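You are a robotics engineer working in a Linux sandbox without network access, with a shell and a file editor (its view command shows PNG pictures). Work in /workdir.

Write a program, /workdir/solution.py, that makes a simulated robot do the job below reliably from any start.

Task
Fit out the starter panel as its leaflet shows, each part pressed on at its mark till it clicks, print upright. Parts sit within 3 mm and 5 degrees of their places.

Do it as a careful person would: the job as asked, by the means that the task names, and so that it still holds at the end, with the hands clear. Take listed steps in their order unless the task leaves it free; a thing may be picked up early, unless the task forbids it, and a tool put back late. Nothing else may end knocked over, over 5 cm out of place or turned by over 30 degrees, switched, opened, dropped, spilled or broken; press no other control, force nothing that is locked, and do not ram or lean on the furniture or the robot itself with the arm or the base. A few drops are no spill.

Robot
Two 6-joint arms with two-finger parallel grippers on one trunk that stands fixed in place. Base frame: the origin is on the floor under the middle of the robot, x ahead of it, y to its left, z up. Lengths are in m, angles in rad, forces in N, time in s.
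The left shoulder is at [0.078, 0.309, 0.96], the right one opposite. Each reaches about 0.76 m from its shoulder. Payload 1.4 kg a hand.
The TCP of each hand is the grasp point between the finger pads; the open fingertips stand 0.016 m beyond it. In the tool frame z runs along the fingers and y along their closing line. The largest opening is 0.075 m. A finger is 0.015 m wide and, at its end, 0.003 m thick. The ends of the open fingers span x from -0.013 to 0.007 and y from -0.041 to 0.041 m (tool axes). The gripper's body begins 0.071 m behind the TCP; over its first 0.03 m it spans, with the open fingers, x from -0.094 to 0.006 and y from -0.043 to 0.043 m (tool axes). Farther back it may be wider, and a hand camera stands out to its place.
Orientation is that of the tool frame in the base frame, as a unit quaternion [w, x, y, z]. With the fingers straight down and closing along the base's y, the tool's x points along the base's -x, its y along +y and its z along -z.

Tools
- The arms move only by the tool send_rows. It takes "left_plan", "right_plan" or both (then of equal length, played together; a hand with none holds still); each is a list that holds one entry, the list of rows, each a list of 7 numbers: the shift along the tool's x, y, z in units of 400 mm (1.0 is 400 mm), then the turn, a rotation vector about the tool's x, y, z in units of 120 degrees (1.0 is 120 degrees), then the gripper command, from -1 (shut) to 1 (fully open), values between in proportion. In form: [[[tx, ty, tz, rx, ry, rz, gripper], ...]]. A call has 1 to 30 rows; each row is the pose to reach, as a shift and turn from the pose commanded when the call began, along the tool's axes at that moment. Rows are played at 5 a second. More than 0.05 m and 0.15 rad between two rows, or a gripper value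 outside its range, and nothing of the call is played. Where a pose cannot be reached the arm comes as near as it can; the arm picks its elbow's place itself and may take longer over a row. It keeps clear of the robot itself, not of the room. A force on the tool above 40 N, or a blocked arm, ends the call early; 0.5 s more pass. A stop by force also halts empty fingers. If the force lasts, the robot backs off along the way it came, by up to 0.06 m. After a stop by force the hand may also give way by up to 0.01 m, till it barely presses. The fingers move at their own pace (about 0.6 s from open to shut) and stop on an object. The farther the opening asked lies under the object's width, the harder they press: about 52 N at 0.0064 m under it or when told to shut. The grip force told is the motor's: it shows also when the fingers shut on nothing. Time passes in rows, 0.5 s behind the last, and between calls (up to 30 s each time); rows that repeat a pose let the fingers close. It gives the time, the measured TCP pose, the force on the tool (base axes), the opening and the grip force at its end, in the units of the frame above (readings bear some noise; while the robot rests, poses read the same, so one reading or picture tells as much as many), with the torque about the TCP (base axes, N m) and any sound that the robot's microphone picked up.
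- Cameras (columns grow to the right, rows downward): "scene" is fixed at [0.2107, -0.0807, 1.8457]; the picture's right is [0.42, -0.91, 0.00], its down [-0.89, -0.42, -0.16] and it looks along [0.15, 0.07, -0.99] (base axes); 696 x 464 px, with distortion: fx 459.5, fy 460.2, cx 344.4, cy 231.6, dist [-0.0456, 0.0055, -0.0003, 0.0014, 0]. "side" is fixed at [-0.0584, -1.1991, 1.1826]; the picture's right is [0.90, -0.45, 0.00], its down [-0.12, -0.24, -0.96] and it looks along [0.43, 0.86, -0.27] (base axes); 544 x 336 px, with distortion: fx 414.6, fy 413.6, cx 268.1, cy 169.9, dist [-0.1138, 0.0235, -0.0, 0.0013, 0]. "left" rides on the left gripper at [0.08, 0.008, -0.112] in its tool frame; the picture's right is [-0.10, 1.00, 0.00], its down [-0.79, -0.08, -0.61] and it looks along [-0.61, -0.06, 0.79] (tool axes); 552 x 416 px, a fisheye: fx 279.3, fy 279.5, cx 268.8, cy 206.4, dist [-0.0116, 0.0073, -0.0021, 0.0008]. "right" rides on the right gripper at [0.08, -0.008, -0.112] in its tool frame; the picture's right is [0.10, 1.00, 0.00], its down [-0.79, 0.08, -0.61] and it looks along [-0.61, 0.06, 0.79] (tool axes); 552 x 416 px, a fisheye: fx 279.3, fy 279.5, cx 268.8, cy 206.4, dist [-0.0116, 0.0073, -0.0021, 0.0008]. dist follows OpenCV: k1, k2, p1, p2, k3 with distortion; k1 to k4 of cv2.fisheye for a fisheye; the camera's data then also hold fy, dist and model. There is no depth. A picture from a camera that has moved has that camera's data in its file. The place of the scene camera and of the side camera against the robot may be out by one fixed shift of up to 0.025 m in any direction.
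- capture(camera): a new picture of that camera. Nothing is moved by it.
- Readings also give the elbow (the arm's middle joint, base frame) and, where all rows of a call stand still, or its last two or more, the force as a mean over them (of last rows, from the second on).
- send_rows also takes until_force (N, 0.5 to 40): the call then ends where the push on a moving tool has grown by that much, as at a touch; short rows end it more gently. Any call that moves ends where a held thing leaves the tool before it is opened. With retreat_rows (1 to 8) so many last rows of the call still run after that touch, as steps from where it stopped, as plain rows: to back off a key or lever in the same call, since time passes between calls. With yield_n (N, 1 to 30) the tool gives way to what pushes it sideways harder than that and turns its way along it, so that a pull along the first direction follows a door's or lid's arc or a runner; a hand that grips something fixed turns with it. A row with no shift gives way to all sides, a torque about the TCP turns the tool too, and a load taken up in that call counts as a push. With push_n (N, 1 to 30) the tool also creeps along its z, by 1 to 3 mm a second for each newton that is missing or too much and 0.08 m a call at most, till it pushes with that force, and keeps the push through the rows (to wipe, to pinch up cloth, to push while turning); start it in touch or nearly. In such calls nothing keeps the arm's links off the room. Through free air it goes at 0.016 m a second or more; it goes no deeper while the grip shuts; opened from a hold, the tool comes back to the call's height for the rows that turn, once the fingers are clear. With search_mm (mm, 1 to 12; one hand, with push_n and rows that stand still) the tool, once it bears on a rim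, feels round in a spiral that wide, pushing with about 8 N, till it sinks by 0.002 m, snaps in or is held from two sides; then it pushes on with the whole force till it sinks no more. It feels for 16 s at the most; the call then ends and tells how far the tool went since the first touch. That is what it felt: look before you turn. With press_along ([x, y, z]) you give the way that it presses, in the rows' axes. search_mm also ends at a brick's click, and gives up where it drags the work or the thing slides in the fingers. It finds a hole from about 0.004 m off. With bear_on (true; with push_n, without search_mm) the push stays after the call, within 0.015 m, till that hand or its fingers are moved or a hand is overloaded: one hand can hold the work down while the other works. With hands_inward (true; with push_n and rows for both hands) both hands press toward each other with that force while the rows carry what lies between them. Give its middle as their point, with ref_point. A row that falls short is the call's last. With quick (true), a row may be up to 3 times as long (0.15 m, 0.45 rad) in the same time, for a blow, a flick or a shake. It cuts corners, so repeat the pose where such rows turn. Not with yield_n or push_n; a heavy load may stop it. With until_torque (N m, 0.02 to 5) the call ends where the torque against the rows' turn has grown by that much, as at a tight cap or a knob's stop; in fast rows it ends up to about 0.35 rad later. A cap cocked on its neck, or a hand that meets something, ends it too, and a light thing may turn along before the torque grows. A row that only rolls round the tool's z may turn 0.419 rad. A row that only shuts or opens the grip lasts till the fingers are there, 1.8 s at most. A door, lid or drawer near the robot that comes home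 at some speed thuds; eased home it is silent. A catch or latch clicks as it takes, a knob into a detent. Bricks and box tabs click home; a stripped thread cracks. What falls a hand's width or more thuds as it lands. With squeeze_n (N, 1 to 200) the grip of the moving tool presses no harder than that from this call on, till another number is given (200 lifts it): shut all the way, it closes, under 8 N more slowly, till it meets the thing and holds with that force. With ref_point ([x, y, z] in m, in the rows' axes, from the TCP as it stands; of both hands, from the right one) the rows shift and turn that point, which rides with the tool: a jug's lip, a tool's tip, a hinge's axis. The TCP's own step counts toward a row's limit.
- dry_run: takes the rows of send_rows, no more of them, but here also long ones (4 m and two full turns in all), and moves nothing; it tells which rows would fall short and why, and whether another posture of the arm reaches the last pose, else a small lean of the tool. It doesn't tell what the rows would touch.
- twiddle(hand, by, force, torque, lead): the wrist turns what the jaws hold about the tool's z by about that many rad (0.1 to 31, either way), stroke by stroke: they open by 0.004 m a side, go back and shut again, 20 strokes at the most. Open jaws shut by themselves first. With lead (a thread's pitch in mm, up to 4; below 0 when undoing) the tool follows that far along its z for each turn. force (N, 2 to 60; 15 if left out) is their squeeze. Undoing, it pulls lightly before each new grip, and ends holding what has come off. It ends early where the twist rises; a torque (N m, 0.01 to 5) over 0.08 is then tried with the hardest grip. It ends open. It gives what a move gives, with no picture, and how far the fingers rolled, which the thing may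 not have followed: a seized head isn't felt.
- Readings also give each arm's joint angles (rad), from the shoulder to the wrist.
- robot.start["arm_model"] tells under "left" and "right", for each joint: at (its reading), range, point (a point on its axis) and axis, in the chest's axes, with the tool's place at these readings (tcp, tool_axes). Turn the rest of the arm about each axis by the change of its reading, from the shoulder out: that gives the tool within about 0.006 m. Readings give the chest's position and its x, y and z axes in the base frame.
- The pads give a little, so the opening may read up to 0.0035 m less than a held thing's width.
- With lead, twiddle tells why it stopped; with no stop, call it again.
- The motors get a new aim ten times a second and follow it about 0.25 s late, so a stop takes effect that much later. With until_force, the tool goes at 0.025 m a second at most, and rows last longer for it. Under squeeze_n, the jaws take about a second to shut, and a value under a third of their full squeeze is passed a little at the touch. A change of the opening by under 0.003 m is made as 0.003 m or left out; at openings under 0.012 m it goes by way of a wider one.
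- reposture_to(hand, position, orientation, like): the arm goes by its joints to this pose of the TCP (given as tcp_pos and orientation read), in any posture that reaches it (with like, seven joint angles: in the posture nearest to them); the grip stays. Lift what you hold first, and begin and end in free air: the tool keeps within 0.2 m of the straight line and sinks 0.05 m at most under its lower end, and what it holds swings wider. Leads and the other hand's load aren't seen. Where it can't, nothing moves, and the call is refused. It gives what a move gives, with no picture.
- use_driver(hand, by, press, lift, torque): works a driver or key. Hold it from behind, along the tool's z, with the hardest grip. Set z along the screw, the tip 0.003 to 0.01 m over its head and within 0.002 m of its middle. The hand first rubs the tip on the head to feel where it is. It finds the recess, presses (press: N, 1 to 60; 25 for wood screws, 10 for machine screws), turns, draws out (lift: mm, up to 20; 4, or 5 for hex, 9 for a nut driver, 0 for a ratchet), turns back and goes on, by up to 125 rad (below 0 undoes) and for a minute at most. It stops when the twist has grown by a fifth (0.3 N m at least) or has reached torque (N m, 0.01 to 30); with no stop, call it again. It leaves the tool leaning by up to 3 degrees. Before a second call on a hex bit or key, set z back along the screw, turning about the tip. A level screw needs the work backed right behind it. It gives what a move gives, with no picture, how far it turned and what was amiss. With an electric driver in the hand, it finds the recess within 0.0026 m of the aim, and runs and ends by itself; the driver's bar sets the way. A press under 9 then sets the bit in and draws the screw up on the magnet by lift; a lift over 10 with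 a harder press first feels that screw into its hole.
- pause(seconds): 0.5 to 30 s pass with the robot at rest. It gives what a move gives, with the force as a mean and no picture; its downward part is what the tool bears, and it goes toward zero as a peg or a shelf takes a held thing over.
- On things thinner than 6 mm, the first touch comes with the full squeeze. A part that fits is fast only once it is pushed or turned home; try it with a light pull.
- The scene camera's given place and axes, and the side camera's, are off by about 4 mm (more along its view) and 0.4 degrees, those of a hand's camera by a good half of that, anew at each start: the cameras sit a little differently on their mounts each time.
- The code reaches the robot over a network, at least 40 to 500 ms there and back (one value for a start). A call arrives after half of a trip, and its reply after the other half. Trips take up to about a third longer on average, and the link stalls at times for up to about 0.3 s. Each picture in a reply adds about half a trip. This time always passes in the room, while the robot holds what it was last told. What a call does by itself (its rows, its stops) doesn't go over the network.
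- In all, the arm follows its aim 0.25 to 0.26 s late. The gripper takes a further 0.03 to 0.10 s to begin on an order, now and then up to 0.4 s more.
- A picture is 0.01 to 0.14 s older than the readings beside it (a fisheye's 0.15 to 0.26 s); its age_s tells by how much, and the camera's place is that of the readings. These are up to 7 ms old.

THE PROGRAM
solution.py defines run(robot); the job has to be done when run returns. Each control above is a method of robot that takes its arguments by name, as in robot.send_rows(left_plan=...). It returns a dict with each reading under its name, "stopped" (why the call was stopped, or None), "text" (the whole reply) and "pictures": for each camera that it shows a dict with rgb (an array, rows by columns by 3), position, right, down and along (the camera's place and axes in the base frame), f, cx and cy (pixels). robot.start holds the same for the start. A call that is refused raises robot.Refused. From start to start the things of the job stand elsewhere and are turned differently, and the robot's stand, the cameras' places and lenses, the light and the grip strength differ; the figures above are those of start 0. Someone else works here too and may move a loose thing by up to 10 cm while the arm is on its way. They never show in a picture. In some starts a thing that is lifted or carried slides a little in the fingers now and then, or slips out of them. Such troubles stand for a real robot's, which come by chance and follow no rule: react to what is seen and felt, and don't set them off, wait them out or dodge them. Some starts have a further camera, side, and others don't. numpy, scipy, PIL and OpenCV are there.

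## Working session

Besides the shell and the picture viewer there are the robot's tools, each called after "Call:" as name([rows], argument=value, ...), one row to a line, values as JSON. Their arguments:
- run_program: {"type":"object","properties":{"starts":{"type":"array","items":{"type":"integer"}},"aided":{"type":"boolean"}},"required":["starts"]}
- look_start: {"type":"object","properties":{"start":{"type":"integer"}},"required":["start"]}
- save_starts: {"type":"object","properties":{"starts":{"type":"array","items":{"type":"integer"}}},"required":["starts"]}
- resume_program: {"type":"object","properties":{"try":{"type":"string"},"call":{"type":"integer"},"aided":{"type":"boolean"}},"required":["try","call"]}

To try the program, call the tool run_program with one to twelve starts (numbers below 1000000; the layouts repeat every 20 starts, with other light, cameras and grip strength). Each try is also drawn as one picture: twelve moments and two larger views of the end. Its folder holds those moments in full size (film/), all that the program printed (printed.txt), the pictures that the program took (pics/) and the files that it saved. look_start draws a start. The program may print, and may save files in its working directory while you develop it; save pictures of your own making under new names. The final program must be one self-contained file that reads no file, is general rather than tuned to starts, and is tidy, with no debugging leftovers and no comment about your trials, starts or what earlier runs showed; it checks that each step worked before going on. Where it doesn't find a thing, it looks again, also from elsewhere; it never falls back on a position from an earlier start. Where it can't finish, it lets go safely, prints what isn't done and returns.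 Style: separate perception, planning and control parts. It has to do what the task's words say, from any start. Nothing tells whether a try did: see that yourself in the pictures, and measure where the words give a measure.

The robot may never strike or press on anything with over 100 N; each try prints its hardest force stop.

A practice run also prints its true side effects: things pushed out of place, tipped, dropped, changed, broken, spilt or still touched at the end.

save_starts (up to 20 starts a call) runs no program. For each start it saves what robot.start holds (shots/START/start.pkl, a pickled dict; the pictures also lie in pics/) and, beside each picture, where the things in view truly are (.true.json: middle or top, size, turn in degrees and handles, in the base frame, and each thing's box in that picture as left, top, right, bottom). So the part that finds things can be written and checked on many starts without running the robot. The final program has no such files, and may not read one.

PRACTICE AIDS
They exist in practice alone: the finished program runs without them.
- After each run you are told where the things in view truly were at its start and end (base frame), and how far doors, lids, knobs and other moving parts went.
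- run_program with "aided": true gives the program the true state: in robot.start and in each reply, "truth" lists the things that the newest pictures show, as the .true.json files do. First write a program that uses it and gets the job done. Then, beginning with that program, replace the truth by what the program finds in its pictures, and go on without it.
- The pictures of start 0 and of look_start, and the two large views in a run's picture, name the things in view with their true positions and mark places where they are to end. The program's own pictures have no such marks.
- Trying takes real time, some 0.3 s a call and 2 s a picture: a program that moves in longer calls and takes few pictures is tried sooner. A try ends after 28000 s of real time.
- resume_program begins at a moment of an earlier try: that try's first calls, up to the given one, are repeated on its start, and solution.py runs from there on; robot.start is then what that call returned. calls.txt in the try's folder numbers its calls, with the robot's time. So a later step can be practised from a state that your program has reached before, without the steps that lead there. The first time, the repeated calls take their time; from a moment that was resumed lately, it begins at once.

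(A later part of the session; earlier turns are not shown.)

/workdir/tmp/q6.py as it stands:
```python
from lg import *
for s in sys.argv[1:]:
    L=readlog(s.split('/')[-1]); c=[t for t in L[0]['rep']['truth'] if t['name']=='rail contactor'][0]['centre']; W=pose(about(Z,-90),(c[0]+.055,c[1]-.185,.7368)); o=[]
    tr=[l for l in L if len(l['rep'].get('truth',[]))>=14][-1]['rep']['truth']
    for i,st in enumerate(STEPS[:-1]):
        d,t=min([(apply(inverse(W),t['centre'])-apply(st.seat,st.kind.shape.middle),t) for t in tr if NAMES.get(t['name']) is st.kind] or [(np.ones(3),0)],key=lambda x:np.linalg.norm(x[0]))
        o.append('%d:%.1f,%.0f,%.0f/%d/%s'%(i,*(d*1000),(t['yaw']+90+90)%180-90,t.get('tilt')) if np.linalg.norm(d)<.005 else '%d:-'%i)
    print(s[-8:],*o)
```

```bash
cd /workdir && cat src/c_kit.py src/k_arm.py src/g_scene.py
```

```text
# =============================================================================
# The kit.  The world frame is the panel's: the origin in the middle of the plate's
# face, x to the right along the rails, y towards the leaflet, z up.  A part's frame
# is the same when it sits upright, with the origin under its middle.
# =============================================================================

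RAIL_Y, RAIL_SEAT, FIXED_STOP = 72, 0.4, (-94.4, -84.8)
BOARD_Z, TABLE_Z = -7.8 * MM, -16.8 * MM
SIDES = (-1, 1)


class Kind:
    """A kind of part; a symmetric one has no print and is the same when turned half round about its z."""

    def __init__(self, name, solids, patches=(), words=()):
        self.name, self.shape, self.symmetric = name, Shape(solids, patches), not words
        self.printed = Shape(solids, list(patches) + list(words))
        self.weight = 12500 * sum(np.diff(bounds, axis=0).prod() for _, bounds in solids)


class Part(Body):
    """One part.  `facing` sums up the evidence that its pose has the print the right way round, `fumbled` lists
    the tool poses (in its frame) of holds that came to nothing, and `visited` the poses it has been taken from."""

    def __init__(self, kind, T):
        super().__init__(kind.shape, T)
        self.kind, self.facing, self.seated, self.fumbled, self.visited = kind, 0.0, False, [], []

    @property
    def print_known(self):
        return self.kind.symmetric or self.facing > 2


def rail_body(paint, width, length, height):
    """A housing on two feet that straddle the rail."""
    return [box(paint, width, length, (6.5, height))] + [
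        box(paint, width, (side * 18, side * length / 2), (0, 6.5)) for side in SIDES]


def wire_holes(places, length, height, size):
    return [box("ink", around(x, size), (side * length / 2, side * (length / 2 - 1)), around(height, size))
            for x in places for side in SIDES]


def breaker(name, poles, toggle):
    width = 17.65 * len(poles)
    return Kind(name,
                rail_body("white", width, 80, 46) + [
                    box("white", width, 44.6, (46, 67.2)), box(toggle, width - 5.3, (-14.9, -7.3), (67.2, 73.8))],
                wire_holes(poles, 80, 34.5, 7.5) + [box("black", around(x, 10), (-17, 0.9), (66, 67.2)) for x in poles],
                [box("grey", 13, (12.5, 16), (66, 67.2))])


def terminal(paint, label):
    return Kind(paint + " terminal", rail_body(paint, 11.8, 49.8, 35.8) + [box(paint, 11.8, 17.8, (35.8, 42.1))],
                [box(label, 9.6, 12.6, (41, 42.1))])


WIDE_BREAKER = breaker("wide breaker", (-17.7, 0, 17.7), "red")
NARROW_BREAKER = breaker("narrow breaker", (0,), "black")
TIMER = Kind("timer",
             rail_body("navy", 21.8, 80, 45.8) + [
                 box("navy", 21.8, 44.6, (45.8, 66.9)), box("white", 13.5, around(7.5, 13), (66.9, 70.2))],
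             wire_holes((-5, 5), 80, 36, 6), [box("grey", 17, (-14.5, -10), (66, 66.9))])
CONTACTOR = Kind("contactor",
                 rail_body("black", 44.8, 76, 29.9) + [
                     box("light", 44.8, 76, (29.9, 53.9)), box("light", 44.8, 45.9, (53.9, 74)),
                     box("blue", 24, 17.5, (74, 78.8))],
                 wire_holes((-16.6, -5.5, 5.5, 16.6), 76, 43, 6),
                 [box("slate", around(x, 7), (16, 20.3), (73, 74)) for x in (-15.4, -5.1, 5.1, 15.4)]
                 + [box("slate", x, (-18.8, -14.3), (73, 74)) for x in ((-16, 4), (6, 9), (11.3, 15.8))])
OVERLOAD = Kind("overload relay",
                rail_body("slate", 44.8, 72, 47.7) + [
                    box("light", 44.8, 42, (47.7, 70)), box("blue", around(-11, 12), around(3, 12), (70, 72.8)),
                    box("red", around(6.7, 7), around(7.6, 7), (70, 72.8)),
                    box("blue", around(15.4, 7), around(7.6, 7), (70, 72.8))],
                words=[box("slate", 33, (-14.5, -10.5), (69, 70))])
SOCKET = Kind("relay socket", rail_body("black", 26.9, 58, 19.8) + [box("black", 26.9, 32, (19.8, 29.9))],
              [box("slot", around(side * 6.5, 2.6), 21, (29, 29.9)) for side in SIDES])
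CONTACT_BLOCK = Kind("contact block", [box("black", 43.9, 46, (0, 23.8)), box("black", 43.9, 19.8, (23.8, 32.3))],
                     [box("white", 35, 12.7, (31, 32.3))])
RELAY = Kind("orange relay", [box("orange", 20.4, 26.6, (9.9, 41)), box("black", 20.4, 26.6, (6.2, 9.9))] + [
    box("unknown", around(side * 6.2, 1), 20, (0, 6.2)) for side in SIDES])
GREY_TERMINAL, BLUE_TERMINAL = terminal("grey", "white"), terminal("blue", "white")
GREEN_TERMINAL = terminal("green", "yellow")
END_STOP = Kind("end stop", rail_body("black", 9.5, 47.8, 32.4), [box("light", 4.6, 4.6, (32, 32.4))])
COVER = Kind("duct cover", [box("duct", 190, 29.6, (8.4, 10))] + [
    box("duct", 190, (side * 12.8, side * 14.8), (0, 8.4)) for side in SIDES])


# A step of the leaflet: the part's kind and place, the height over that place at which it meets the rim of
# what it goes on, and the earlier step whose part that is, if any.
Step = collections.namedtuple("Step", "kind seat rim base")


def rail_steps(y, *places):
    return [Step(kind, shift(np.array([x, y, RAIL_SEAT]) * MM), 6.9 * MM, None) for kind, x in places]


def step_on(base_kind, kind, height, rim):
    base = next(step for step in STEPS if step.kind is base_kind)
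    return Step(kind, base.seat @ shift(height * MM * Z), rim * MM, base)


STEPS = rail_steps(RAIL_Y, (WIDE_BREAKER, -57.8), (NARROW_BREAKER, -22.0), (NARROW_BREAKER, -3.8), (TIMER, 16.7),
                   (SOCKET, 41.8), (END_STOP, 60.7))
STEPS += rail_steps(-RAIL_Y, (CONTACTOR, -61.8), (OVERLOAD, -16.2), (GREY_TERMINAL, 12.9), (GREY_TERMINAL, 25.5),
                    (GREY_TERMINAL, 38.1), (BLUE_TERMINAL, 50.7), (GREEN_TERMINAL, 63.3), (END_STOP, 74.6))
STEPS += [step_on(CONTACTOR, CONTACT_BLOCK, 74, 4.8), step_on(SOCKET, RELAY, 23.8, 6.1),
          Step(COVER, shift(21.6 * MM * Z), 8.4 * MM, None)]

MARKS = {1: (-84.1, -31.1, -13.0, 5.3, 28.0, 55.6, 65.6), -1: (-84.0, -38.9, 6.7, 19.4, 31.9, 44.5, 57.2, 69.6, 79.7)}


def panel_shape():
    """The plate with its printed marks, two rails with their fixed stops, and the toothed duct."""
    solids = [box("steel", 219, 251.2, (-3, 0)), box("unknown", 207, 239, (-30, -0.5)), box("slate", 190, 24.6, (0, 1.5))]
    patches, lines = [], []
    for side in SIDES:
        y, marks = side * RAIL_Y, MARKS[side]
        solids += [box("steel", 200, around(y, 26.4), (0, 0.9)), box("black", FIXED_STOP, around(y, 47.5), (1, 33.2)),
                   box("slate", 190, (side * 11, side * 12.3), (0, 6.5)),
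                   box("unknown", 190, (side * 11, side * 12.3), (6.5, 30))]
        patches += [box("ink", around(-62.1 + 25 * k, 13.7), around(y, 5), (0.5, 0.9)) for k in range(6)]
        for edge in SIDES:
            solids += [box("steel", 200, (y + edge * 12.4, y + edge * 13.2), (0, 6.3)),
                       box("steel", 200, (y + edge * 12.4, y + edge * 17.3), (6.3, 7.3))]
            lines += [((marks[0], y + edge * 41.7, 0), (marks[-1], y + edge * 41.7, 0))]
            lines += [((x, y + edge * 20, 0), (x, y + edge * 40, 0)) for x in marks]
    return Shape(solids, patches, lines, spacing=5 * MM)


PANEL = Body(panel_shape(), pose())
BOARD = Body(Shape([box("wood", 740, (-195, 135), (-16.8, -7.8))], spacing=12 * MM), pose())
TABLE = Body(Shape([box("table", 3000, 3000, (-60, -16.8))], spacing=1), pose())
LEAFLET = Shape([box("paper", 420, (0, 2), (0, 297)), box("unknown", 330, (2, 110), (0, 200))], spacing=12 * MM)
HALF_TURN = pose(about(Z, 180))
ATTITUDES = [np.eye(3)] + [about(axis, angle) for axis in (Y, X) for angle in (90, -90)] + [about(X, 180)]


# =============================================================================
# Control: one arm, steered by its joints
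# =============================================================================

class Setback(Exception):
    """A step went wrong in a way that a fresh look and another attempt may mend."""


class Lag:
    """How far ahead of the soft, sticky joints their aims have to be; learnt from moves through free air.

    The unknowns, six of each: the joints' friction, their droop, and an offset of the commanded pose."""

    FRICTION = np.array([3.5, 5.5, 7, 9.5, 10.5, 11]) * 0.001
    SIGMA = np.r_[0.3 * FRICTION, [0.003] * 6, [0.7 * MM] * 3, [0.002] * 3]
    FRICTION_BY_LOAD = np.array([0.1, 0.125, 0.1, 0.08, 0.11, 0.1])
    DROOP_BY_WEIGHT = np.array([0, 0.03, 0, 0, 0.06, 0])

    def __init__(self, kinematics):
        self.kinematics = kinematics
        self.values, self.covariance = np.r_[self.FRICTION, np.zeros(12)], np.diag(self.SIGMA ** 2)

    def _slopes(self, q, direction):
        return np.c_[np.diag(direction), np.eye(6), np.linalg.pinv(self.kinematics.jacobian(q, PAD))]

    def lead(self, q, direction, torques):
        """For joints to move in these directions (0: to rest easy) while they put these torques on a load."""
        weight = self.kinematics.weight_torques(q)
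        effort = torques - self.DROOP_BY_WEIGHT * weight + direction * self.FRICTION_BY_LOAD * np.abs(weight - torques)
        return self._slopes(q, direction) @ self.values + effort / JOINT_STIFFNESS

    def learn(self, q, direction, surprise):
        slopes, surprise = self._slopes(q, direction)[direction != 0], surprise[direction != 0]
        noise = (slopes[:, 12:] * self.SIGMA[12:] ** 2) @ slopes[:, 12:].T + 0.0015 ** 2 * np.eye(len(slopes))
        self.covariance += np.diag((0.07 * self.SIGMA) ** 2)
        spread = slopes @ self.covariance @ slopes.T
        misfit = surprise @ np.linalg.solve(spread + noise, surprise)
        gain = self.covariance @ slopes.T @ np.linalg.inv(spread + noise * max(misfit / 12, 1) ** 2)
        self.values += gain @ surprise
        self.covariance -= gain @ slopes @ self.covariance


class Arm:
    """Sends rows that make the joints follow given angles."""

    REST = np.zeros(6)

    def __init__(self, robot, hand):
        self.robot, self.hand = robot, hand
        self.kinematics = Kinematics(hand)
        self.lag, self.calibration, self.correction = Lag(self.kinematics), None, pose()
        self.q, self.drift, self.torques = np.zeros((3, 6))
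        self.aim, self.opening, self.burden, self.clicked = None, FULL_GAP, 0.0, False
        self.read(robot.start)

    def read(self, reply):
        """Take in a reply.  The joints read in coarse steps; the places of the tool and the elbow refine them."""
        w, *xyz = reply[self.hand + "_orientation"]
        self.told = pose(Rotation.from_quat([*xyz, w]).as_matrix(), reply[self.hand + "_tcp_pos"])
        q = self.kinematics.refine(np.delete(reply[self.hand + "_joint angles"], 2), self.told[:3, 3], reply[self.hand + "_elbow"])
        self.drift = np.clip(self.drift + (q - self.q) / 0.002, -1, 1)
        self.q, self.gap = q, reply[self.hand + "_finger_gap"]
        for sound in re.findall("snap|click|pop", str(reply.get("heard"))):
            self.clicked = sound != "pop"

    @property
    def tool(self):
        """The tool's pose in the world, as corrected by the last picture."""
        return self.correction @ self.calibration.tool(self.q, self.drift, self.torques)

    @property
    def centred(self):
        """The readings with each joint in the middle of its play."""
        return self.q - self._play(self.q, self.drift)

    def joints(self, tool):
        return self.calibration.joints(inverse(self.correction) @ tool)

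    def jacobian(self, point):
        return self.calibration.jacobian(self.q, point)

    def _play(self, q, direction):
        return self.calibration.true_angles(q) - self.calibration.true_angles(q, direction) if self.calibration else 0

    def _aim(self, q, direction):
        lifting = self.burden * self.kinematics.jacobian(q, PAD)[2]
        return q + self._play(q, direction) + self.lag.lead(q, direction, self.torques + lifting)

    def _resume(self):
        """Command the pose that the arm has, so that rows count from a known pose again."""
        self.aim, T = self.q, self.kinematics.forward(self.q)
        x, y, z, w = Rotation.from_matrix(T[:3, :3]).as_quat().tolist()
        with contextlib.suppress(self.robot.Refused):
            self.read(self.robot.reposture_to(hand=self.hand, position=T[:3, 3].tolist(), orientation=[w, x, y, z],
                                              like=np.insert(self.q, 2, 0).tolist()))

    def _send(self, aims, pace=1.0):
        """Lead the joints' aims through these angles, at that share of the top speed."""
        if self.aim is None:
            self._resume()
        steps, last = [], self.aim
        for aim in np.clip(aims, JOINT_LOW + 0.003, JOINT_HIGH - 0.003):
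            poses = self.kinematics.forward(np.linspace(last, aim, 9))
            moves = np.linalg.inv(poses[:-1]) @ poses[1:]
            size = max(np.linalg.norm(moves[:, :3, 3], axis=1).max() / 0.046,
                       np.linalg.norm(rotvec(moves[:, :3, :3]), axis=1).max() / 0.135)
            steps += list(np.linspace(last, aim, int(8 * size / pace) + 2)[1:])
            last = aim
        for first in range(0, len(steps), 20):
            chunk = steps[first:first + 20]
            moves = inverse(self.kinematics.forward(self.aim)) @ self.kinematics.forward(chunk)
            rows = np.c_[moves[:, :3, 3] / 0.4, rotvec(moves[:, :3, :3]) / np.radians(120),
                         np.full(len(chunk), np.clip(2 * self.opening / FULL_GAP - 1, -1, 1))]
            try:
                reply = self.robot.send_rows(**{self.hand + "_plan": [rows.tolist()]})
            except self.robot.Refused as refusal:
                raise Setback(f"the {self.hand} arm refused a move: {refusal}") from None
            self.read(reply)
            self.aim = chunk[-1]
            if reply["stopped"] or any("out of reach" in key for key in reply):
                self.aim, self.torques = None, self.REST
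                raise Setback(f"the {self.hand} arm fell short: {reply['stopped'] or 'out of reach'}")

    def follow(self, waypoints, pace=1.0):
        """Move through free air along these readings."""
        self.torques = self.REST
        aims, last = [], self.centred
        for q in waypoints:
            travel = q - last
            direction = np.clip(travel / 0.004, -1, 1)
            under_way = last + travel * min(0.03 / (np.abs(travel).max() + 1e-9), 0.3)
            aims += [self._aim(under_way, direction), self._aim(q, direction)]
            last = q
        self._send(aims + aims[-1:] * 2, pace)
        note(follow=(self.hand, last - travel, last, self.aim, self.q))
        note("f%.1f" % (apart(self.kinematics.forward(last), self.kinematics.forward(self.centred))[0] * 1000), end=" ")
        if np.abs(travel).max() > 0.2:
            self.lag.learn(last, direction * (np.abs(travel) > 0.015), last - self.centred)

    def _step(self, step, urge=0.0, pace=1.0):
        """Move some joints a little, with an extra urge against sticking, while the others rest."""
        before = self.centred
        self._send([self._aim(before + step + urge * np.sign(step), np.sign(step))] * 2, pace)
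        note(nudge=(self.hand, before, before + step, self.aim, self.centred))
        return (self.centred - before) * np.sign(step) < 0.4 * np.abs(step)

    def steer(self, tool, tolerance, point=PAD, weights=PLAIN_WEIGHTS):
        """Go slowly to a nearby pose, till a point of the tool frame misses its place by a weighted twist this small."""
        q, urge = self.joints(tool), np.zeros(6)
        if np.abs(q - self.q).max() > 0.7:
            raise Setback(f"the {self.hand} hand's goal has moved too far")
        if self.torques.any() or np.linalg.norm(PLAIN_WEIGHTS @ self.jacobian(point) @ (q - self.centred)) > 6 * MM:
            self.follow([q], 0.35)
        for _ in range(6):
            jacobian = weights @ self.jacobian(point)
            error = jacobian @ (q - self.centred)
            step = plan_nudge(jacobian, error)
            note("%.1f" % (np.linalg.norm(error) * 1000), end=" ")
            if not tolerance < np.linalg.norm(error) < 15 * MM or not step.any() or urge.max() > 0.007:
                break
            urge += 0.0025 * self._step(step, urge)
        if np.linalg.norm(jacobian @ (q - self.centred)) > 5 * MM:
            raise Setback(f"something is in the way of the {self.hand} hand")

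    def lower(self, point, height):
        """Lower a point of the tool frame by the shoulder alone, so that its way there is certain."""
        step = SHOULDER * max(height / -self.jacobian(point)[2, 1], LEAST_STEPS[1])
        if self._step(step).any():
            self._step(step, 0.005)

    def stir(self, point, offset):
        """Urge a point of the tool frame round a place beside it in a narrowing spiral, so lightly that anything stops it."""
        spiral = np.r_[0.3, 0.65, np.linspace(1, 0, 38)] * np.exp(1j * np.linspace(0, 7 * np.pi, 40))
        jacobian = self.jacobian(point)[:2]
        compliance = jacobian * LIGHT_JOINTS / JOINT_STIFFNESS
        forces = 1.3 * np.c_[spiral.real, spiral.imag] + np.clip(np.linalg.solve(compliance @ jacobian.T, offset), -1, 1)
        steps = forces @ compliance
        self._send([self._aim(self.centred + step, np.sign(change)) for step, change in zip(steps, np.diff(steps, axis=0, prepend=0))])

    def press(self, point, force):
        """Bear with this force (world axes) on what a point of the tool frame rests on."""
        jacobian = self.jacobian(point)
        before = self.calibration.true_angles(self.q, self.drift, self.torques)
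        self.torques = force @ jacobian[:3]
        give = self.calibration.true_angles(self.q, self.drift, self.torques) - before
        self._step(SHOULDER * (max(jacobian[2] @ give, 0) / -jacobian[2, 1] + 0.002), pace=0.3)

    def relax(self):
        self.torques = self.REST
        self._step(self.REST, pace=0.3)

    def grip(self, opening):
        if self.torques.any():
            self.relax()
        self.opening = opening
        self._send([self._aim(self.centred, self.REST)] * 5)


# =============================================================================
# Perception: what is known to be where
# =============================================================================

WHOLE_TABLE = np.array([(-0.53, -0.27), (0.53, 0.29)])
UNSURVEYED = Body(Shape([box("unknown", 1100, 560, (-17, 85))], spacing=1), pose())
LEAFLET_ROOM = Body(Shape([box("unknown", 700, (0, 250), (-30, 310))], spacing=1), pose(about(X, -30), (0, 0.13, 0)))


class Scene:
    """The parts and the leaflet, as the pictures so far show them."""

    KNOCK = np.diag([6 * MM] * 3 + [0.012] * 3) ** 2

    def __init__(self):
        self.parts, self.leaflet = [], None

    @property
    def loose(self):
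        return [part for part in self.parts if not part.seated]

    @property
    def fitted(self):
        return [part for part in self.parts if part.seated]

    @property
    def missing(self):
        """One kind for each part whose place isn't known."""
        wanted = collections.Counter(step.kind for step in STEPS)
        return list((wanted - collections.Counter(part.kind for part in self.parts)).elements())

    def obstacles(self, *without):
        return [PANEL, self.leaflet or LEAFLET_ROOM] + [part for part in self.parts if part not in without]

    def backdrop(self, *without):
        return [PANEL, BOARD, TABLE] + [part for part in self.parts if part not in without]

    def register(self, view, doubt):
        """Correct a view's pose by the panel and the board in it; gives the fit, and whether it holds."""
        for covariance, least in ((doubt, 0.42), (doubt + self.KNOCK, 0.52)):
            fit = Fit([view], [PANEL, BOARD], [TABLE] + self.parts, view.T, covariance)
            view.match = fit.match
            if fit.match > least:
                view.T = inverse(fit.G) @ view.T
                break
        view.cast = colour_cast(view, self.backdrop())
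        return fit, fit.match > least

    def confirm(self, views, part, doubt=1.0):
        """Whether views show a part about where it is thought to be; if so, its pose is brought up to date.
        Its paint counts for little, since the hand may shade it."""
        trial, farther = copy.copy(part), copy.copy(part)
        merit = verify(views, trial, self.backdrop(part), doubt, 0.15)
        if merit < 0.62 and not part.seated:
            other = verify(views, farther, self.backdrop(part), 3 * doubt, 0.15) - 0.06
            merit, trial = (other, farther) if other > merit else (merit, trial)
        note("      confirm", part.kind.name, "%.2f" % merit, "moved %.1f %.1f" % tuple(np.array(apart(part.T @ shift(part.shape.middle), trial.T @ shift(part.shape.middle))) * (1000, 1)))
        if merit > 0.4:
            part.T = trial.T
            orient(best_views(views, part, 6), part, nearby(part, self.backdrop()))
        return merit > 0.4

    def shown(self, view, part):
        """The share of a part that lies in a view and isn't behind other things."""
        rays = unit(0.7 * part.corners + 0.3 * part.middle - view.eye)
        return (view.sees(part.corners) & (cast([part] + self.backdrop(part), view.eye, rays, True)[2] == 0)).mean()

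    def plain_in(self, view, part):
        """Whether a view is near enough to a part, and free enough of other things, to tell if it is there."""
        return vantage(view, part.middle) > 4 and self.shown(view, part) > 0.8

    def strays(self, view, point):
        """The loose parts near a point that a view ought to show and doesn't."""
        return [part for part in self.loose if part.distance(point) < 0.18 and self.plain_in(view, part)
                and verify([view], copy.copy(part), self.backdrop(part), 1.0, 0.15) < 0.27]

    def track_load(self, view, tool, part):
        """Fit a held part, which may have slid between the pads, most likely downwards; tells whether it shows there."""
        others, pad = nearby(part, self.backdrop()), tool @ shift(PAD)
        ways = np.pad([np.cross(LINE_OF_SIGHT, Y), LINE_OF_SIGHT, tool[2, :3] * (1, 0, 1)], ((0, 0), (0, 3))).T * MM
        fits = [Fit([view], [part], others, pad, (ways * np.square(slides)) @ ways.T + np.diag([0, 0.6 * MM, 0, 0.012, swing, 0.012]) ** 2)
                for *slides, swing in ((1.2, 0.5, 0, 0.012), (1.2, 0.5, 6, 0.012), (8, 4, 6, 0.25))]
        fit = fits[np.argmax([fit.match - handicap for fit, handicap in zip(fits, (0, 0.05, 0.2))])]
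        note("      load", ["%.2f" % f.match for f in fits], fit.twist * 1000)
        if fit.match > 0.3:
            part.T = fit.G @ part.T
        return fit.match > 0.3

    def revise(self, views, area, least=0.58):
        """Forget the loose parts that new views don't bear out, and search an area for the missing ones: first as
        parts are laid out, then as they may have fallen, for which the views have to bear them out that well."""
        for part in self.loose:
            if sum(self.plain_in(view, part) for view in views) >= 2 and not self.confirm(views, part):
                self.parts.remove(part)
        for search in [(min(least, 0.47), usual_attitudes)] * 2 + [(least, lambda kind: ATTITUDES, (0, 0.008, 0.015, 0.038))]:
            if self.missing:
                self.parts += find_parts(views, self.missing, self.backdrop() + [self.leaflet] * bool(self.leaflet), *area, *search)

    def leave_behind(self, change):
        """The board has moved, so that all that isn't on it seems to have moved by this change."""
        for body in self.loose + [self.leaflet] * bool(self.leaflet):
            if overhang(body.middle).max() > 0:
                body.T = change @ body.T
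```

```bash
cd /workdir && grep -n "" runs/016_start56/out.txt | awk -F: '{print}' | grep -n -i -E "STEP|DEAD|SETBACK|SEARCH" | cut -c1-200 | tail -40; cat dev/y0.py
```

```text
253:253:STEP 4 relay socket right press cost 5.5 at [165.3 -33.7   6.9] up [-0.  0.  1.] z [-0.2 -0.1 -1. ] pad [ 0.   0.  13.2] y [0. 1. 0.] # 657 cpu 79 min 31
286:286:STEP 5 end stop right press cost 5.9 at [215.  -95.4   8.8] up [-0. -0.  1.] z [-0.4 -0.  -0.9] pad [ 0.   0.  27.9] y [0. 1. 0.] # 729 cpu 85 min 34
307:307:STEP 6 contactor left press cost 3.4 at [-179.4  -33.9   32.1] up [-0.  0.  1.] z [-0. -0. -1.] pad [ 0.   0.  63.9] y [-1. -0.  0.] # 765 cpu 87 min 36
327:327:STEP 7 overload relay right down cost 10.5 at [228.6 117.6  14. ] up [ 1. -0.  0.] z [-0.5  0.2 -0.9] pad [17.9  0.  65.5] y [0. 1. 0.] # 798 cpu 90 min 38
336:336:STEP 7 overload relay right press cost 5.7 at [325.9 -59.7  29.6] up [ 0. -0.  1.] z [-0.1  0.  -1. ] pad [12.9  0.  58.9] y [ 0. -1. -0.] # 826 cpu 92 min 39
355:355:STEP 8 grey terminal left down cost 15.1 at [ 148.7 -152.5   -1.1] up [-1.  0.  0.] z [ 0.7  0.1 -0.7] pad [-5.9  0.  26.3] y [ 0. -1.  0.] # 861 cpu 103 min 41
363:363:STEP 8 grey terminal left press cost 6.0 at [-298.7  -34.1   13. ] up [-0.  0.  1.] z [-0.  0. -1.] pad [ 3.6  0.  21.1] y [0. 1. 0.] # 884 cpu 109 min 42
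384:384:STEP 9 grey terminal right down cost 19.4 at [ 306.9 -144.4   -1.1] up [-1. -0. -0.] z [-0.1 -0.  -1. ] pad [-5.9  0.  21.1] y [0. 1. 0.] # 926 cpu 115 min 44
393:393:STEP 9 grey terminal left down cost 15.5 at [183.  -65.5  -1.8] up [-1.  0.  0.] z [ 0.6  0.3 -0.7] pad [-5.9  0.  26.3] y [ 0. -1.  0.] # 950 cpu 125 min 45
401:401:STEP 9 grey terminal left press cost 6.3 at [-300.3  -34.3   13.1] up [-0.  0.  1.] z [ 0.1 -0.  -1. ] pad [ 5.9  0.  26.3] y [0. 1. 0.] # 974 cpu 127 min 46
419:419:STEP 10 duct cover left down cost 6.8 at [-225.4 -145.2   -2.6] up [0. 0. 1.] z [ 0.1 -0.  -1. ] pad [0.  0.  9.2] y [ 0. -1. -0.] # 999 cpu 129 min 48
428:428:STEP 10 green terminal right down cost 9.8 at [  97.9 -158.9   -2.1] up [-1. -0.  0.] z [-0.  -0.1 -1. ] pad [-5.9  0.  16. ] y [0. 1. 0.] # 1018 cpu 131 min 48
436:436:STEP 10 blue terminal right down cost 9.6 at [ 233.6 -147.    -1.4] up [-1.  0.  0.] z [ 0.  -0.1 -1. ] pad [-5.9  0.  21.1] y [-0. -1.  0.] # 1040 cpu 132 min 49
444:444:  DEAD END
445:445:  SEARCH [-159.2  252.     7.6] []
453:453:STEP 10 grey terminal right down cost 18.5 at [383.9 -95.   -5.5] up [-1.   0.2 -0.2] z [-0.3 -0.1 -0.9] pad [-5.9  0.  16. ] y [0. 1. 0.] # 1115 cpu 157 min 51
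462:462:STEP 10 grey terminal left down cost 14.6 at [ 156.5 -170.4   -1.7] up [-1.  0.  0.] z [ 0.7 -0.  -0.7] pad [-5.9  0.  26.3] y [ 0. -1.  0.] # 1135 cpu 163 min 52
470:470:STEP 10 grey terminal left press cost 6.3 at [-328.3  -33.8   13.1] up [-0. -0.  1.] z [ 0.1  0.  -1. ] pad [ 5.9  0.  21.1] y [0. 1. 0.] # 1159 cpu 165 min 53
489:489:STEP 11 blue terminal right down cost 19.6 at [164.4   9.   -1.7] up [-1.  0. -0.] z [-0.1 -0.  -1. ] pad [-5.9  0.  26.3] y [-0. -1.  0.] # 1188 cpu 171 min 55
497:497:STEP 11 blue terminal left down cost 17.2 at [ 154.5 -171.    -1.9] up [-1. -0.  0.] z [ 0.3  0.7 -0.6] pad [-3.6  0.  16. ] y [ 0. -1.  0.] # 1208 cpu 180 min 56
499:499:  SETBACK the left arm fell short: out of reach
500:500:  SEARCH [ 154.5 -171.    -1.9] []
503:503:STEP 11 blue terminal right down cost 19.4 at [ 153.9 -171.    -1.9] up [-1.  0. -0.] z [-0.  -0.1 -1. ] pad [-5.9  0.  21.1] y [-0. -1.  0.] # 1226 cpu 186 min 56
511:511:STEP 11 blue terminal left down cost 18.5 at [165.4  10.9  -1.8] up [-1. -0.  0.] z [ 0.2  0.7 -0.7] pad [-5.9  0.  26.3] y [ 0. -1.  0.] # 1243 cpu 196 min 57
520:520:STEP 11 blue terminal left press cost 6.8 at [-327.2 -109.3   13.4] up [-0. -0.  1.] z [ 0.1  0.  -1. ] pad [ 5.9  0.  21.1] y [0. 1. 0.] # 1267 cpu 197 min 58
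540:540:STEP 12 green terminal right down cost 18.8 at [182.8 -66.1  -2.4] up [-1. -0.  0.] z [-0.1 -0.  -1. ] pad [-5.9  0.  21.1] y [-0. -1.  0.] # 1303 cpu 203 min 60
548:548:STEP 12 green terminal right down cost 14.9 at [ 209.6 -110.3   -2.1] up [-1.  0.  0.] z [ 0.6  0.4 -0.7] pad [-5.9  0.  26.3] y [ 0. -1.  0.] # 1323 cpu 208 min 61
556:556:STEP 12 green terminal right press cost 6.2 at [ 296.2 -109.2   13.3] up [-0. -0.  1.] z [-0.4 -0.1 -0.9] pad [-5.9  0.  21.1] y [ 0. -1.  0.] # 1343 cpu 209 min 61
574:574:  DEAD END
575:575:  SEARCH [252.9  -5.9  -3.2] []
579:579:  DEAD END
580:580:  SEARCH [252.8  -6.   -3.2] []
583:583:  DEAD END
584:584:  SEARCH [252.8  -6.   -3.2] []
588:588:  DEAD END
590:590:STEP 14 contact block right press cost 5.4 at [413.1  30.5  -0.6] up [-0.  0.  1.] z [ 0.3  0.  -1. ] pad [ 0.   0.  19.3] y [0. 1. 0.] # 1402 cpu 213 min 63
610:610:STEP 15 orange relay right down cost 15.5 at [311.2 112.2   2.3] up [-1. -0. -0.] z [-0.1  0.1 -1. ] pad [ 0.   0.  19.4] y [-0. -1.  0.] # 1442 cpu 216 min 65
619:619:STEP 15 orange relay right down cost 12.3 at [331.5 -79.9   2.1] up [-1.  0. -0.] z [-0.6  0.1 -0.8] pad [ 0.   0.  31.5] y [ 0. -1.  0.] # 1464 cpu 219 min 66
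628:628:STEP 15 orange relay right press cost 4.9 at [325.4 -81.8  12.7] up [-0. -0.  1.] z [-0.2  0.  -1. ] pad [ 0.   0.  25.4] y [ 0. -1.  0.] # 1484 cpu 220 min 66
649:649:STEP 16 duct cover left press cost 10.5 at [-225.5  -32.9   -2.7] up [0. 0. 1.] z [ 0.   0.3 -1. ] pad [0.  0.  9.2] y [ 0. -1. -0.] # 1530 cpu 221 min 68

# ---- dev
import pickle,time,sys,builtins
np.set_printoptions(suppress=True,linewidth=200,precision=1)
cv2.setNumThreads(1)
OUT=open('out.txt','w'); LOGF=[open('log00.pkl','wb')]; CUR={}; N=[0]; CELL=[None]; T0=time.time(); SB=[0]
CAP_MIN=125; CAP_CALLS=2300; CAP_SB=6; ONLY=None; GO_ON=True; HOOK=lambda c,i:0
RNG=np.random.default_rng()
class Cap(BaseException): pass
class Skip(BaseException): pass
def print(*a,file=None,**k):
    if file: builtins.print(*a,file=file,**k)
def variant():
    v=bool(RNG.random()<.5); note('   variant',v); return v
def flush():
    if LOGF[-1].tell()>30e6: LOGF.append(open('log%02d.pkl'%len(LOGF),'wb'))
    if CUR: pickle.dump(dict(CUR),LOGF[-1]); LOGF[-1].flush(); CUR.clear()
def note(*a,end='\n',look=None,move=None,setback=0,**k):
    if a: print(*a,file=OUT,flush=True,end=end)
    CUR.update(k)
    if setback:
        SB[0]+=1
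        if SB[0]>CAP_SB: raise Skip()
    if look:
        c,v=look; a=c.arm; CELL[0]=c
        CUR.update(T=v.T,tool=a.tool,q=a.q,drift=a.drift,gap=a.gap,torques=a.torques,match=v.match,parts=[(p.kind.name,p.T,p.seated,p.facing) for p in c.scene.parts],load=c.scene.parts.index(c.load) if c.load else None,leaflet=c.scene.leaflet and c.scene.leaflet.T,
                   cal={h:(x.values,x.base,x.mount) for h,x in c.calibrations.items()})
        if c.scene.parts or v.match<.45: note('    #%d m%.2f e%.1f'%(N[0],v.match,1000*np.linalg.norm(apply(v.T,[0,0,.15])-apply(CUR['before'],[0,0,.15]))),end='')
    if move:
        s,m=move; s=[x is s for x in STEPS].index(True); CUR['step']=s
        note('STEP',s,m.part.kind.name,m.hold.hand,'press' if m.pressing else 'down','cost %.1f'%m.cost,'at',m.part.middle*1000,'up',m.part.T[2,:3],'z',(m.part.T@m.hold.reach)[:3,2],'pad',apply(m.hold.grasp,PAD)*1000,'y',m.hold.grasp[:3,1],'#',N[0],'cpu %.0f'%time.process_time(),'min %.0f'%((time.time()-T0)/60))
class Rec:
    def __init__(s,r): s.r=r; s.start=r.start; s.Refused=r.Refused
    def __getattr__(s,n):
        def f(**k):
            if N[0]>CAP_CALLS or time.time()-T0>60*CAP_MIN: raise Cap()
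            flush(); N[0]+=1; rep=getattr(s.r,n)(**k); r=dict(rep); r.pop('text',0)
            if n=='capture':
                p=dict(r['pictures'][k['camera']]); p['rgb']=cv2.imencode('.jpg',np.asarray(p['rgb']),[1,97,cv2.IMWRITE_JPEG_SAMPLING_FACTOR,0x111111])[1]; r['pictures']=p
            CUR.update(n=N[0],kind=n,rep=r,cam=k.get('camera'),held=CELL[0] and CELL[0].load and CELL[0].load.kind.name,tq=CELL[0] and CELL[0].arm.torques)
            odd={x:rep[x] for x in rep if x not in s.start and x!='truth' and 'mean' not in x and 'allow' not in x and 'stop' not in x}
            if n!='capture' and (odd or rep.get('stopped')): note('   !!',N[0],odd,rep.get('stopped'))
            return rep
        return f
def run(robot):
    import traceback
    CUR.update(n=0,kind='start',rep={k:v for k,v in robot.start.items() if k!='pictures'}); res=''
    try:
        cell=Workcell(Rec(robot)); cell.start_up(); note('MISSING',[k.name for k in cell.scene.missing])
        for i,step in enumerate(STEPS):
            if ONLY and i not in ONLY: continue
            if step.base and not any(p.kind is step.base.kind for p in cell.scene.fitted): continue
            SB[0]=0; HOOK(cell,i)
            try: ok=do_step(cell,step)
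            except Skip: ok=False
            except Exception:
                note(traceback.format_exc()); ok=False; res+='E'
                if res.count('E')>1: raise
            res+=('.' if not SB[0] else str(SB[0])) if ok else 'F'
            if not ok:
                note('FAILED',i)
                if not GO_ON: break
        finish(cell,step)
    except Cap: note('CAP'); res+=' cap'
    except Exception: note(traceback.format_exc()); res+=' exc'
    finally: flush(); note('END calls',N[0],'cpu %.0f'%time.process_time()); builtins.print(res,N[0],'calls %.0f min'%((time.time()-T0)/60))
```

```bash
cd /workdir && sed -n 570,592p runs/016_start56/out.txt | cut -c1-400; cat tmp/p7.py; cat tmp/p6.py; cat tmp/lg.py
```

```text
   F25 [-0.8  2.7  0.3  2.7  6.4  3.1]
   click at [ -0.4  -0.9 -18.3]
f1.3     #1372 m0.76 e0.7      confirm green terminal 0.73 moved 1.7 0.7
   SEATED green terminal [ 1.6 -0.1 -0.1 -2.8 -8.8  8.7]
  DEAD END
  SEARCH [252.9  -5.9  -3.2] []
f3.3     #1374 m0.93 e0.3f2.9     #1376 m0.98 e1.9f0.9     #1378 m0.98 e1.5f1.5     #1380 m0.70 e2.4f1.8     #1382 m0.66 e3.3      confirm end stop 0.76 moved 0.1 0.6
      confirm contact block 0.73 moved 0.2 0.5
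      confirm orange relay 0.79 moved 0.9 1.0
  DEAD END
  SEARCH [252.8  -6.   -3.2] []
f2.5     #1384 m0.65 e9.8f5.0     #1386 m0.57 e1.3f6.2     #1388 m0.57 e1.9f2.7     #1390 m0.68 e1.1f1.1     #1392 m0.64 e1.0      confirm contact block 0.63 moved 0.7 0.4
      confirm orange relay 0.62 moved 0.8 1.2
  DEAD END
  SEARCH [252.8  -6.   -3.2] []
f1.5     #1394 m0.65 e1.3f5.2     #1396 m0.50 e4.5f1.7     #1398 m0.58 e2.1f1.6     #1400 m0.67 e1.4f1.7     #1402 m0.62 e2.3      confirm end stop 0.69 moved 0.9 0.7
      confirm contact block 0.54 moved 0.3 1.1
      confirm orange relay 0.57 moved 0.8 0.8
  DEAD END
FAILED 13
STEP 14 contact block right press cost 5.4 at [413.1  30.5  -0.6] up [-0.  0.  1.] z [ 0.3  0.  -1. ] pad [ 0.   0.  19.3] y [0. 1. 0.] # 1402 cpu 213 min 63
f1.6     #1404 m0.99 e1.9      confirm contact block 0.79 moved 1.2 1.0
f1.6 1.7     #1406 m0.99 e2.1      confirm contact block 0.71 moved 1.2 0.3
from lg import *
np.set_printoptions(precision=1)
run,n,k=sys.argv[1],int(sys.argv[2]),int(sys.argv[3])
L=readlog(run)
while 'T' not in L[n]: n-=1
l=L[n]; S=scene(l); C=cals(l); step=STEPS[k]; G=grasps_of(step.kind); obs=[PANEL,S.leaflet]+S.fitted
for h in HANDS:
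    t=step.seat@G.T; i=np.flatnonzero((t[:,2,2]<-.25)&(abs(t[:,2,1])<.7)); t=t[i]; a=t.copy(); a[:,:3,3]+=HOVER*way_out(a); op=Planner._opening(G.width[i],0); c=C[h]
    q,qa=c.joints(t),c.joints(a); sp=Space(c,[]); ce,ra,own=sp.spheres(q,op); th=room(ce,ra,obs); fe=room(finger_edges(t,G.width[i]),.5*MM,obs,.018)
    aims=q-HARDEST_PRESS*c.jacobian(q,PAD)[:,2]/JOINT_STIFFNESS; R=[]
    for j in range(len(i)):
        m=np.array([(joint_slack(q[j])-.09)*100,(joint_slack(qa[j])-.06)*100,(joint_slack(aims[j])-.01)*100,own[j]*1000,th[j]*1000,fe[j]*1000]); R.append((m.min(),m.round(1),q[j],t[j,:3,2],t[j,:3,1],apply(G.T[i[j]],PAD)*1000))
    for r in sorted(R,key=lambda r:-r[0])[:6]: print(h[0],*r[1:])
from lg import *
import time
run,n,k=sys.argv[1],int(sys.argv[2]),int(sys.argv[3])
L=readlog(run)
while 'T' not in L[n]: n-=1
l=L[n]; S=scene(l); C=cals(l); step=STEPS[k]
for h,c in C.items(): c.fingertips=getattr(c,'fingertips',None)
for p in S.loose:
    if p.kind is step.kind:
        P=Planner(C,S.obstacles(p),p); print(p.middle*1000,p.T[2,:3],'easiest',P.easiest_pick,{h:(np.isfinite(c).sum(),c.min()) for h,(c,_) in P.picks.items()})
        goals=np.array([step.seat,step.seat@HALF_TURN]); 
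        for h in HANDS:
            t=P._table(h,goals,True,True); print(h,np.isfinite(t).sum(),t.min())
        m=P.towards(step.seat); print(m.cost,m.pressing)
for p in S.fitted: print(p.kind.name,p.T[:3,3]*1000,rotvec(p.T[:3,:3])*1000)
from sv import *
def readlog(run):
    import glob
    L=[]
    for name in sorted(glob.glob(f'/workdir/runs/{run}/log*.pkl')):
        with open(name,'rb') as f:
            while True:
                try: L.append(pickle.load(f))
                except (EOFError,pickle.UnpicklingError): break
    return L
def view(l):
    p=dict(l['rep']['pictures']); p['rgb']=cv2.imdecode(p['rgb'],1); v=View(p,l['T']); v.block_hand(l['tool'],l['gap']); v.l=l
    v.cast=colour_cast(v,[PANEL,BOARD,TABLE]+parts(l)); return v
def parts(l):
    P=[]
    for k,T,s,f in l['parts']:
        p=Part(KIND[k],T); p.seated=s; p.facing=f; P.append(p)
    return P
def scene(l):
    S=Scene(); S.parts=parts(l); S.leaflet=None if l['leaflet'] is None else Body(LEAFLET,l['leaflet']); return S
def cals(l):
    C={}
    for h,(v,b,m) in l['cal'].items():
        c=Calibration(Kinematics(h),b,m); c.values=v; C[h]=c
    return C
def img(l): return cv2.imdecode(l['rep']['pictures']['rgb'],1)
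```

```bash
cd /workdir/tmp && python p6.py 016_start56 1372 13; python p7.py 016_start56 1372 13; python q6.py ../runs/016_start56
```

```text
[252.91  -5.93  -3.22] [-1.  0.  0.] easiest 3.619329144189268 {'left': (np.int64(0), np.float64(inf)), 'right': (np.int64(52), np.float64(3.619329144189268))}
left 0 inf
right 30 3.157855
22.128547273622203 False
grey terminal [ 14.04 -71.71   0.08] [ 0.07  5.79 -9.1 ]
contactor [-61.91 -71.74   0.01] [ 0.52  0.67 -4.04]
timer [17.31 72.19  0.44] [-4.3  -1.38 -0.61]
relay socket [41.65 72.29  0.18] [1.11 5.66 7.66]
grey terminal [ 25.66 -71.99   0.39] [ 1.07  0.62 -5.14]
narrow breaker [-21.14  72.41   1.41] [13.14  0.33 16.21]
wide breaker [-58.32  71.97  -0.05] [-2.46 11.49  0.04]
narrow breaker [-2.57 72.76  0.33] [-10.93   2.36  17.46]
blue terminal [ 50.24 -71.62   0.38] [-1.56 -6.5   6.13]
green terminal [ 63.  -72.    0.4] [   0.      0.   3141.59]
end stop [61.34 72.25  0.33] [-0.35  0.86 -8.53]
overload relay [-16.03 -71.73   0.48] [-0.88  6.31 -4.46]
grey terminal [ 37.88 -71.95   0.35] [2.03 0.2  6.12]
l [29.7 22.3 47.8 30.   6.7  0. ] [ 0.8  1.1  0.9  0.9  1.4 -0.7] [ 0.3  0.  -1. ] [0. 1. 0.] [ 4.8  0.  22.9]
l [30.1 23.3 48.2 30.   6.5 -1. ] [ 0.8  1.1  0.9  0.9  1.4 -0.7] [ 0.3  0.  -1. ] [0. 1. 0.] [ 4.8  0.  19.5]
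l [30.5 24.3 48.6 30.   6.4 -1. ] [ 0.8  1.2  0.9  0.9  1.4 -0.7] [ 0.3  0.  -1. ] [0. 1. 0.] [ 4.8  0.  16. ]
l [54.1 49.7 71.9 30.   2.4 -1.4] [ 0.8  1.   1.1  0.7  1.3 -0.7] [ 0.4  0.  -0.9] [0. 1. 0.] [ 4.8  0.  22.9]
l [34.9 29.9 52.9 30.   4.1 -1.5] [ 0.8  1.1  0.9  0.9  1.4 -0.7] [ 0.3  0.  -1. ] [0. 1. 0.] [ 0.  0. 11.]
l [31.  25.6 49.1 30.   4.1 -1.5] [ 0.8  1.2  0.9  0.9  1.4 -0.7] [ 0.3  0.  -1. ] [0. 1. 0.] [ 4.8  0.  11. ]
r [21.5 24.5 62.6 30.   7.   2.5] [ 0.2  0.8  2.2 -0.6  0.3 -0.9] [-1.   0.  -0.3] [ 0. -1. -0.] [ 4.8  0.  19.4]
r [21.5 24.5 63.  30.   7.   2.5] [ 0.2  0.8  2.2 -0.6  0.3 -0.9] [-1.   0.  -0.3] [ 0. -1. -0.] [ 4.8  0.  16. ]
r [21.5 24.5 62.3 30.   7.   2.5] [ 0.2  0.8  2.2 -0.6  0.3 -0.9] [-1.   0.  -0.3] [ 0. -1. -0.] [ 4.8  0.  22.9]
r [34.3 37.2 65.2 30.   6.7  1.9] [ 0.2  0.7  2.2 -0.3  0.5 -1. ] [-0.9  0.  -0.4] [ 0. -1. -0.] [ 4.8  0.  19.4]
r [34.3 37.2 65.4 30.   6.7  1.9] [ 0.2  0.7  2.2 -0.3  0.5 -1. ] [-0.9  0.  -0.4] [ 0. -1. -0.] [ 4.8  0.  16. ]
r [34.3 37.2 65.  30.   6.7  1.9] [ 0.2  0.7  2.2 -0.3  0.5 -1. ] [-0.9  0.  -0.4] [ 0. -1. -0.] [ 4.8  0.  22.9]
_start56 0:-1.2,-0,-0/0/0 1:0.0,-0,-0/-1/0 2:0.8,-0,-0/0/1 3:-0.7,-0,-0/0/0 4:-0.8,-0,-0/0/0 5:-0.7,-0,-0/0/0 6:-0.2,-0,-1/0/0 7:0.2,-0,-1/0/0 8:0.1,-0,-0/0/0 9:-0.5,-0,-0/0/0 10:-1.1,-0,-0/0/0 11:-1.7,-0,-0/0/1 12:0.7,-0,-0/0/0 13:- 14:-0.2,0,-0/0/0 15:-0.8,-1,-0/0/2
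```

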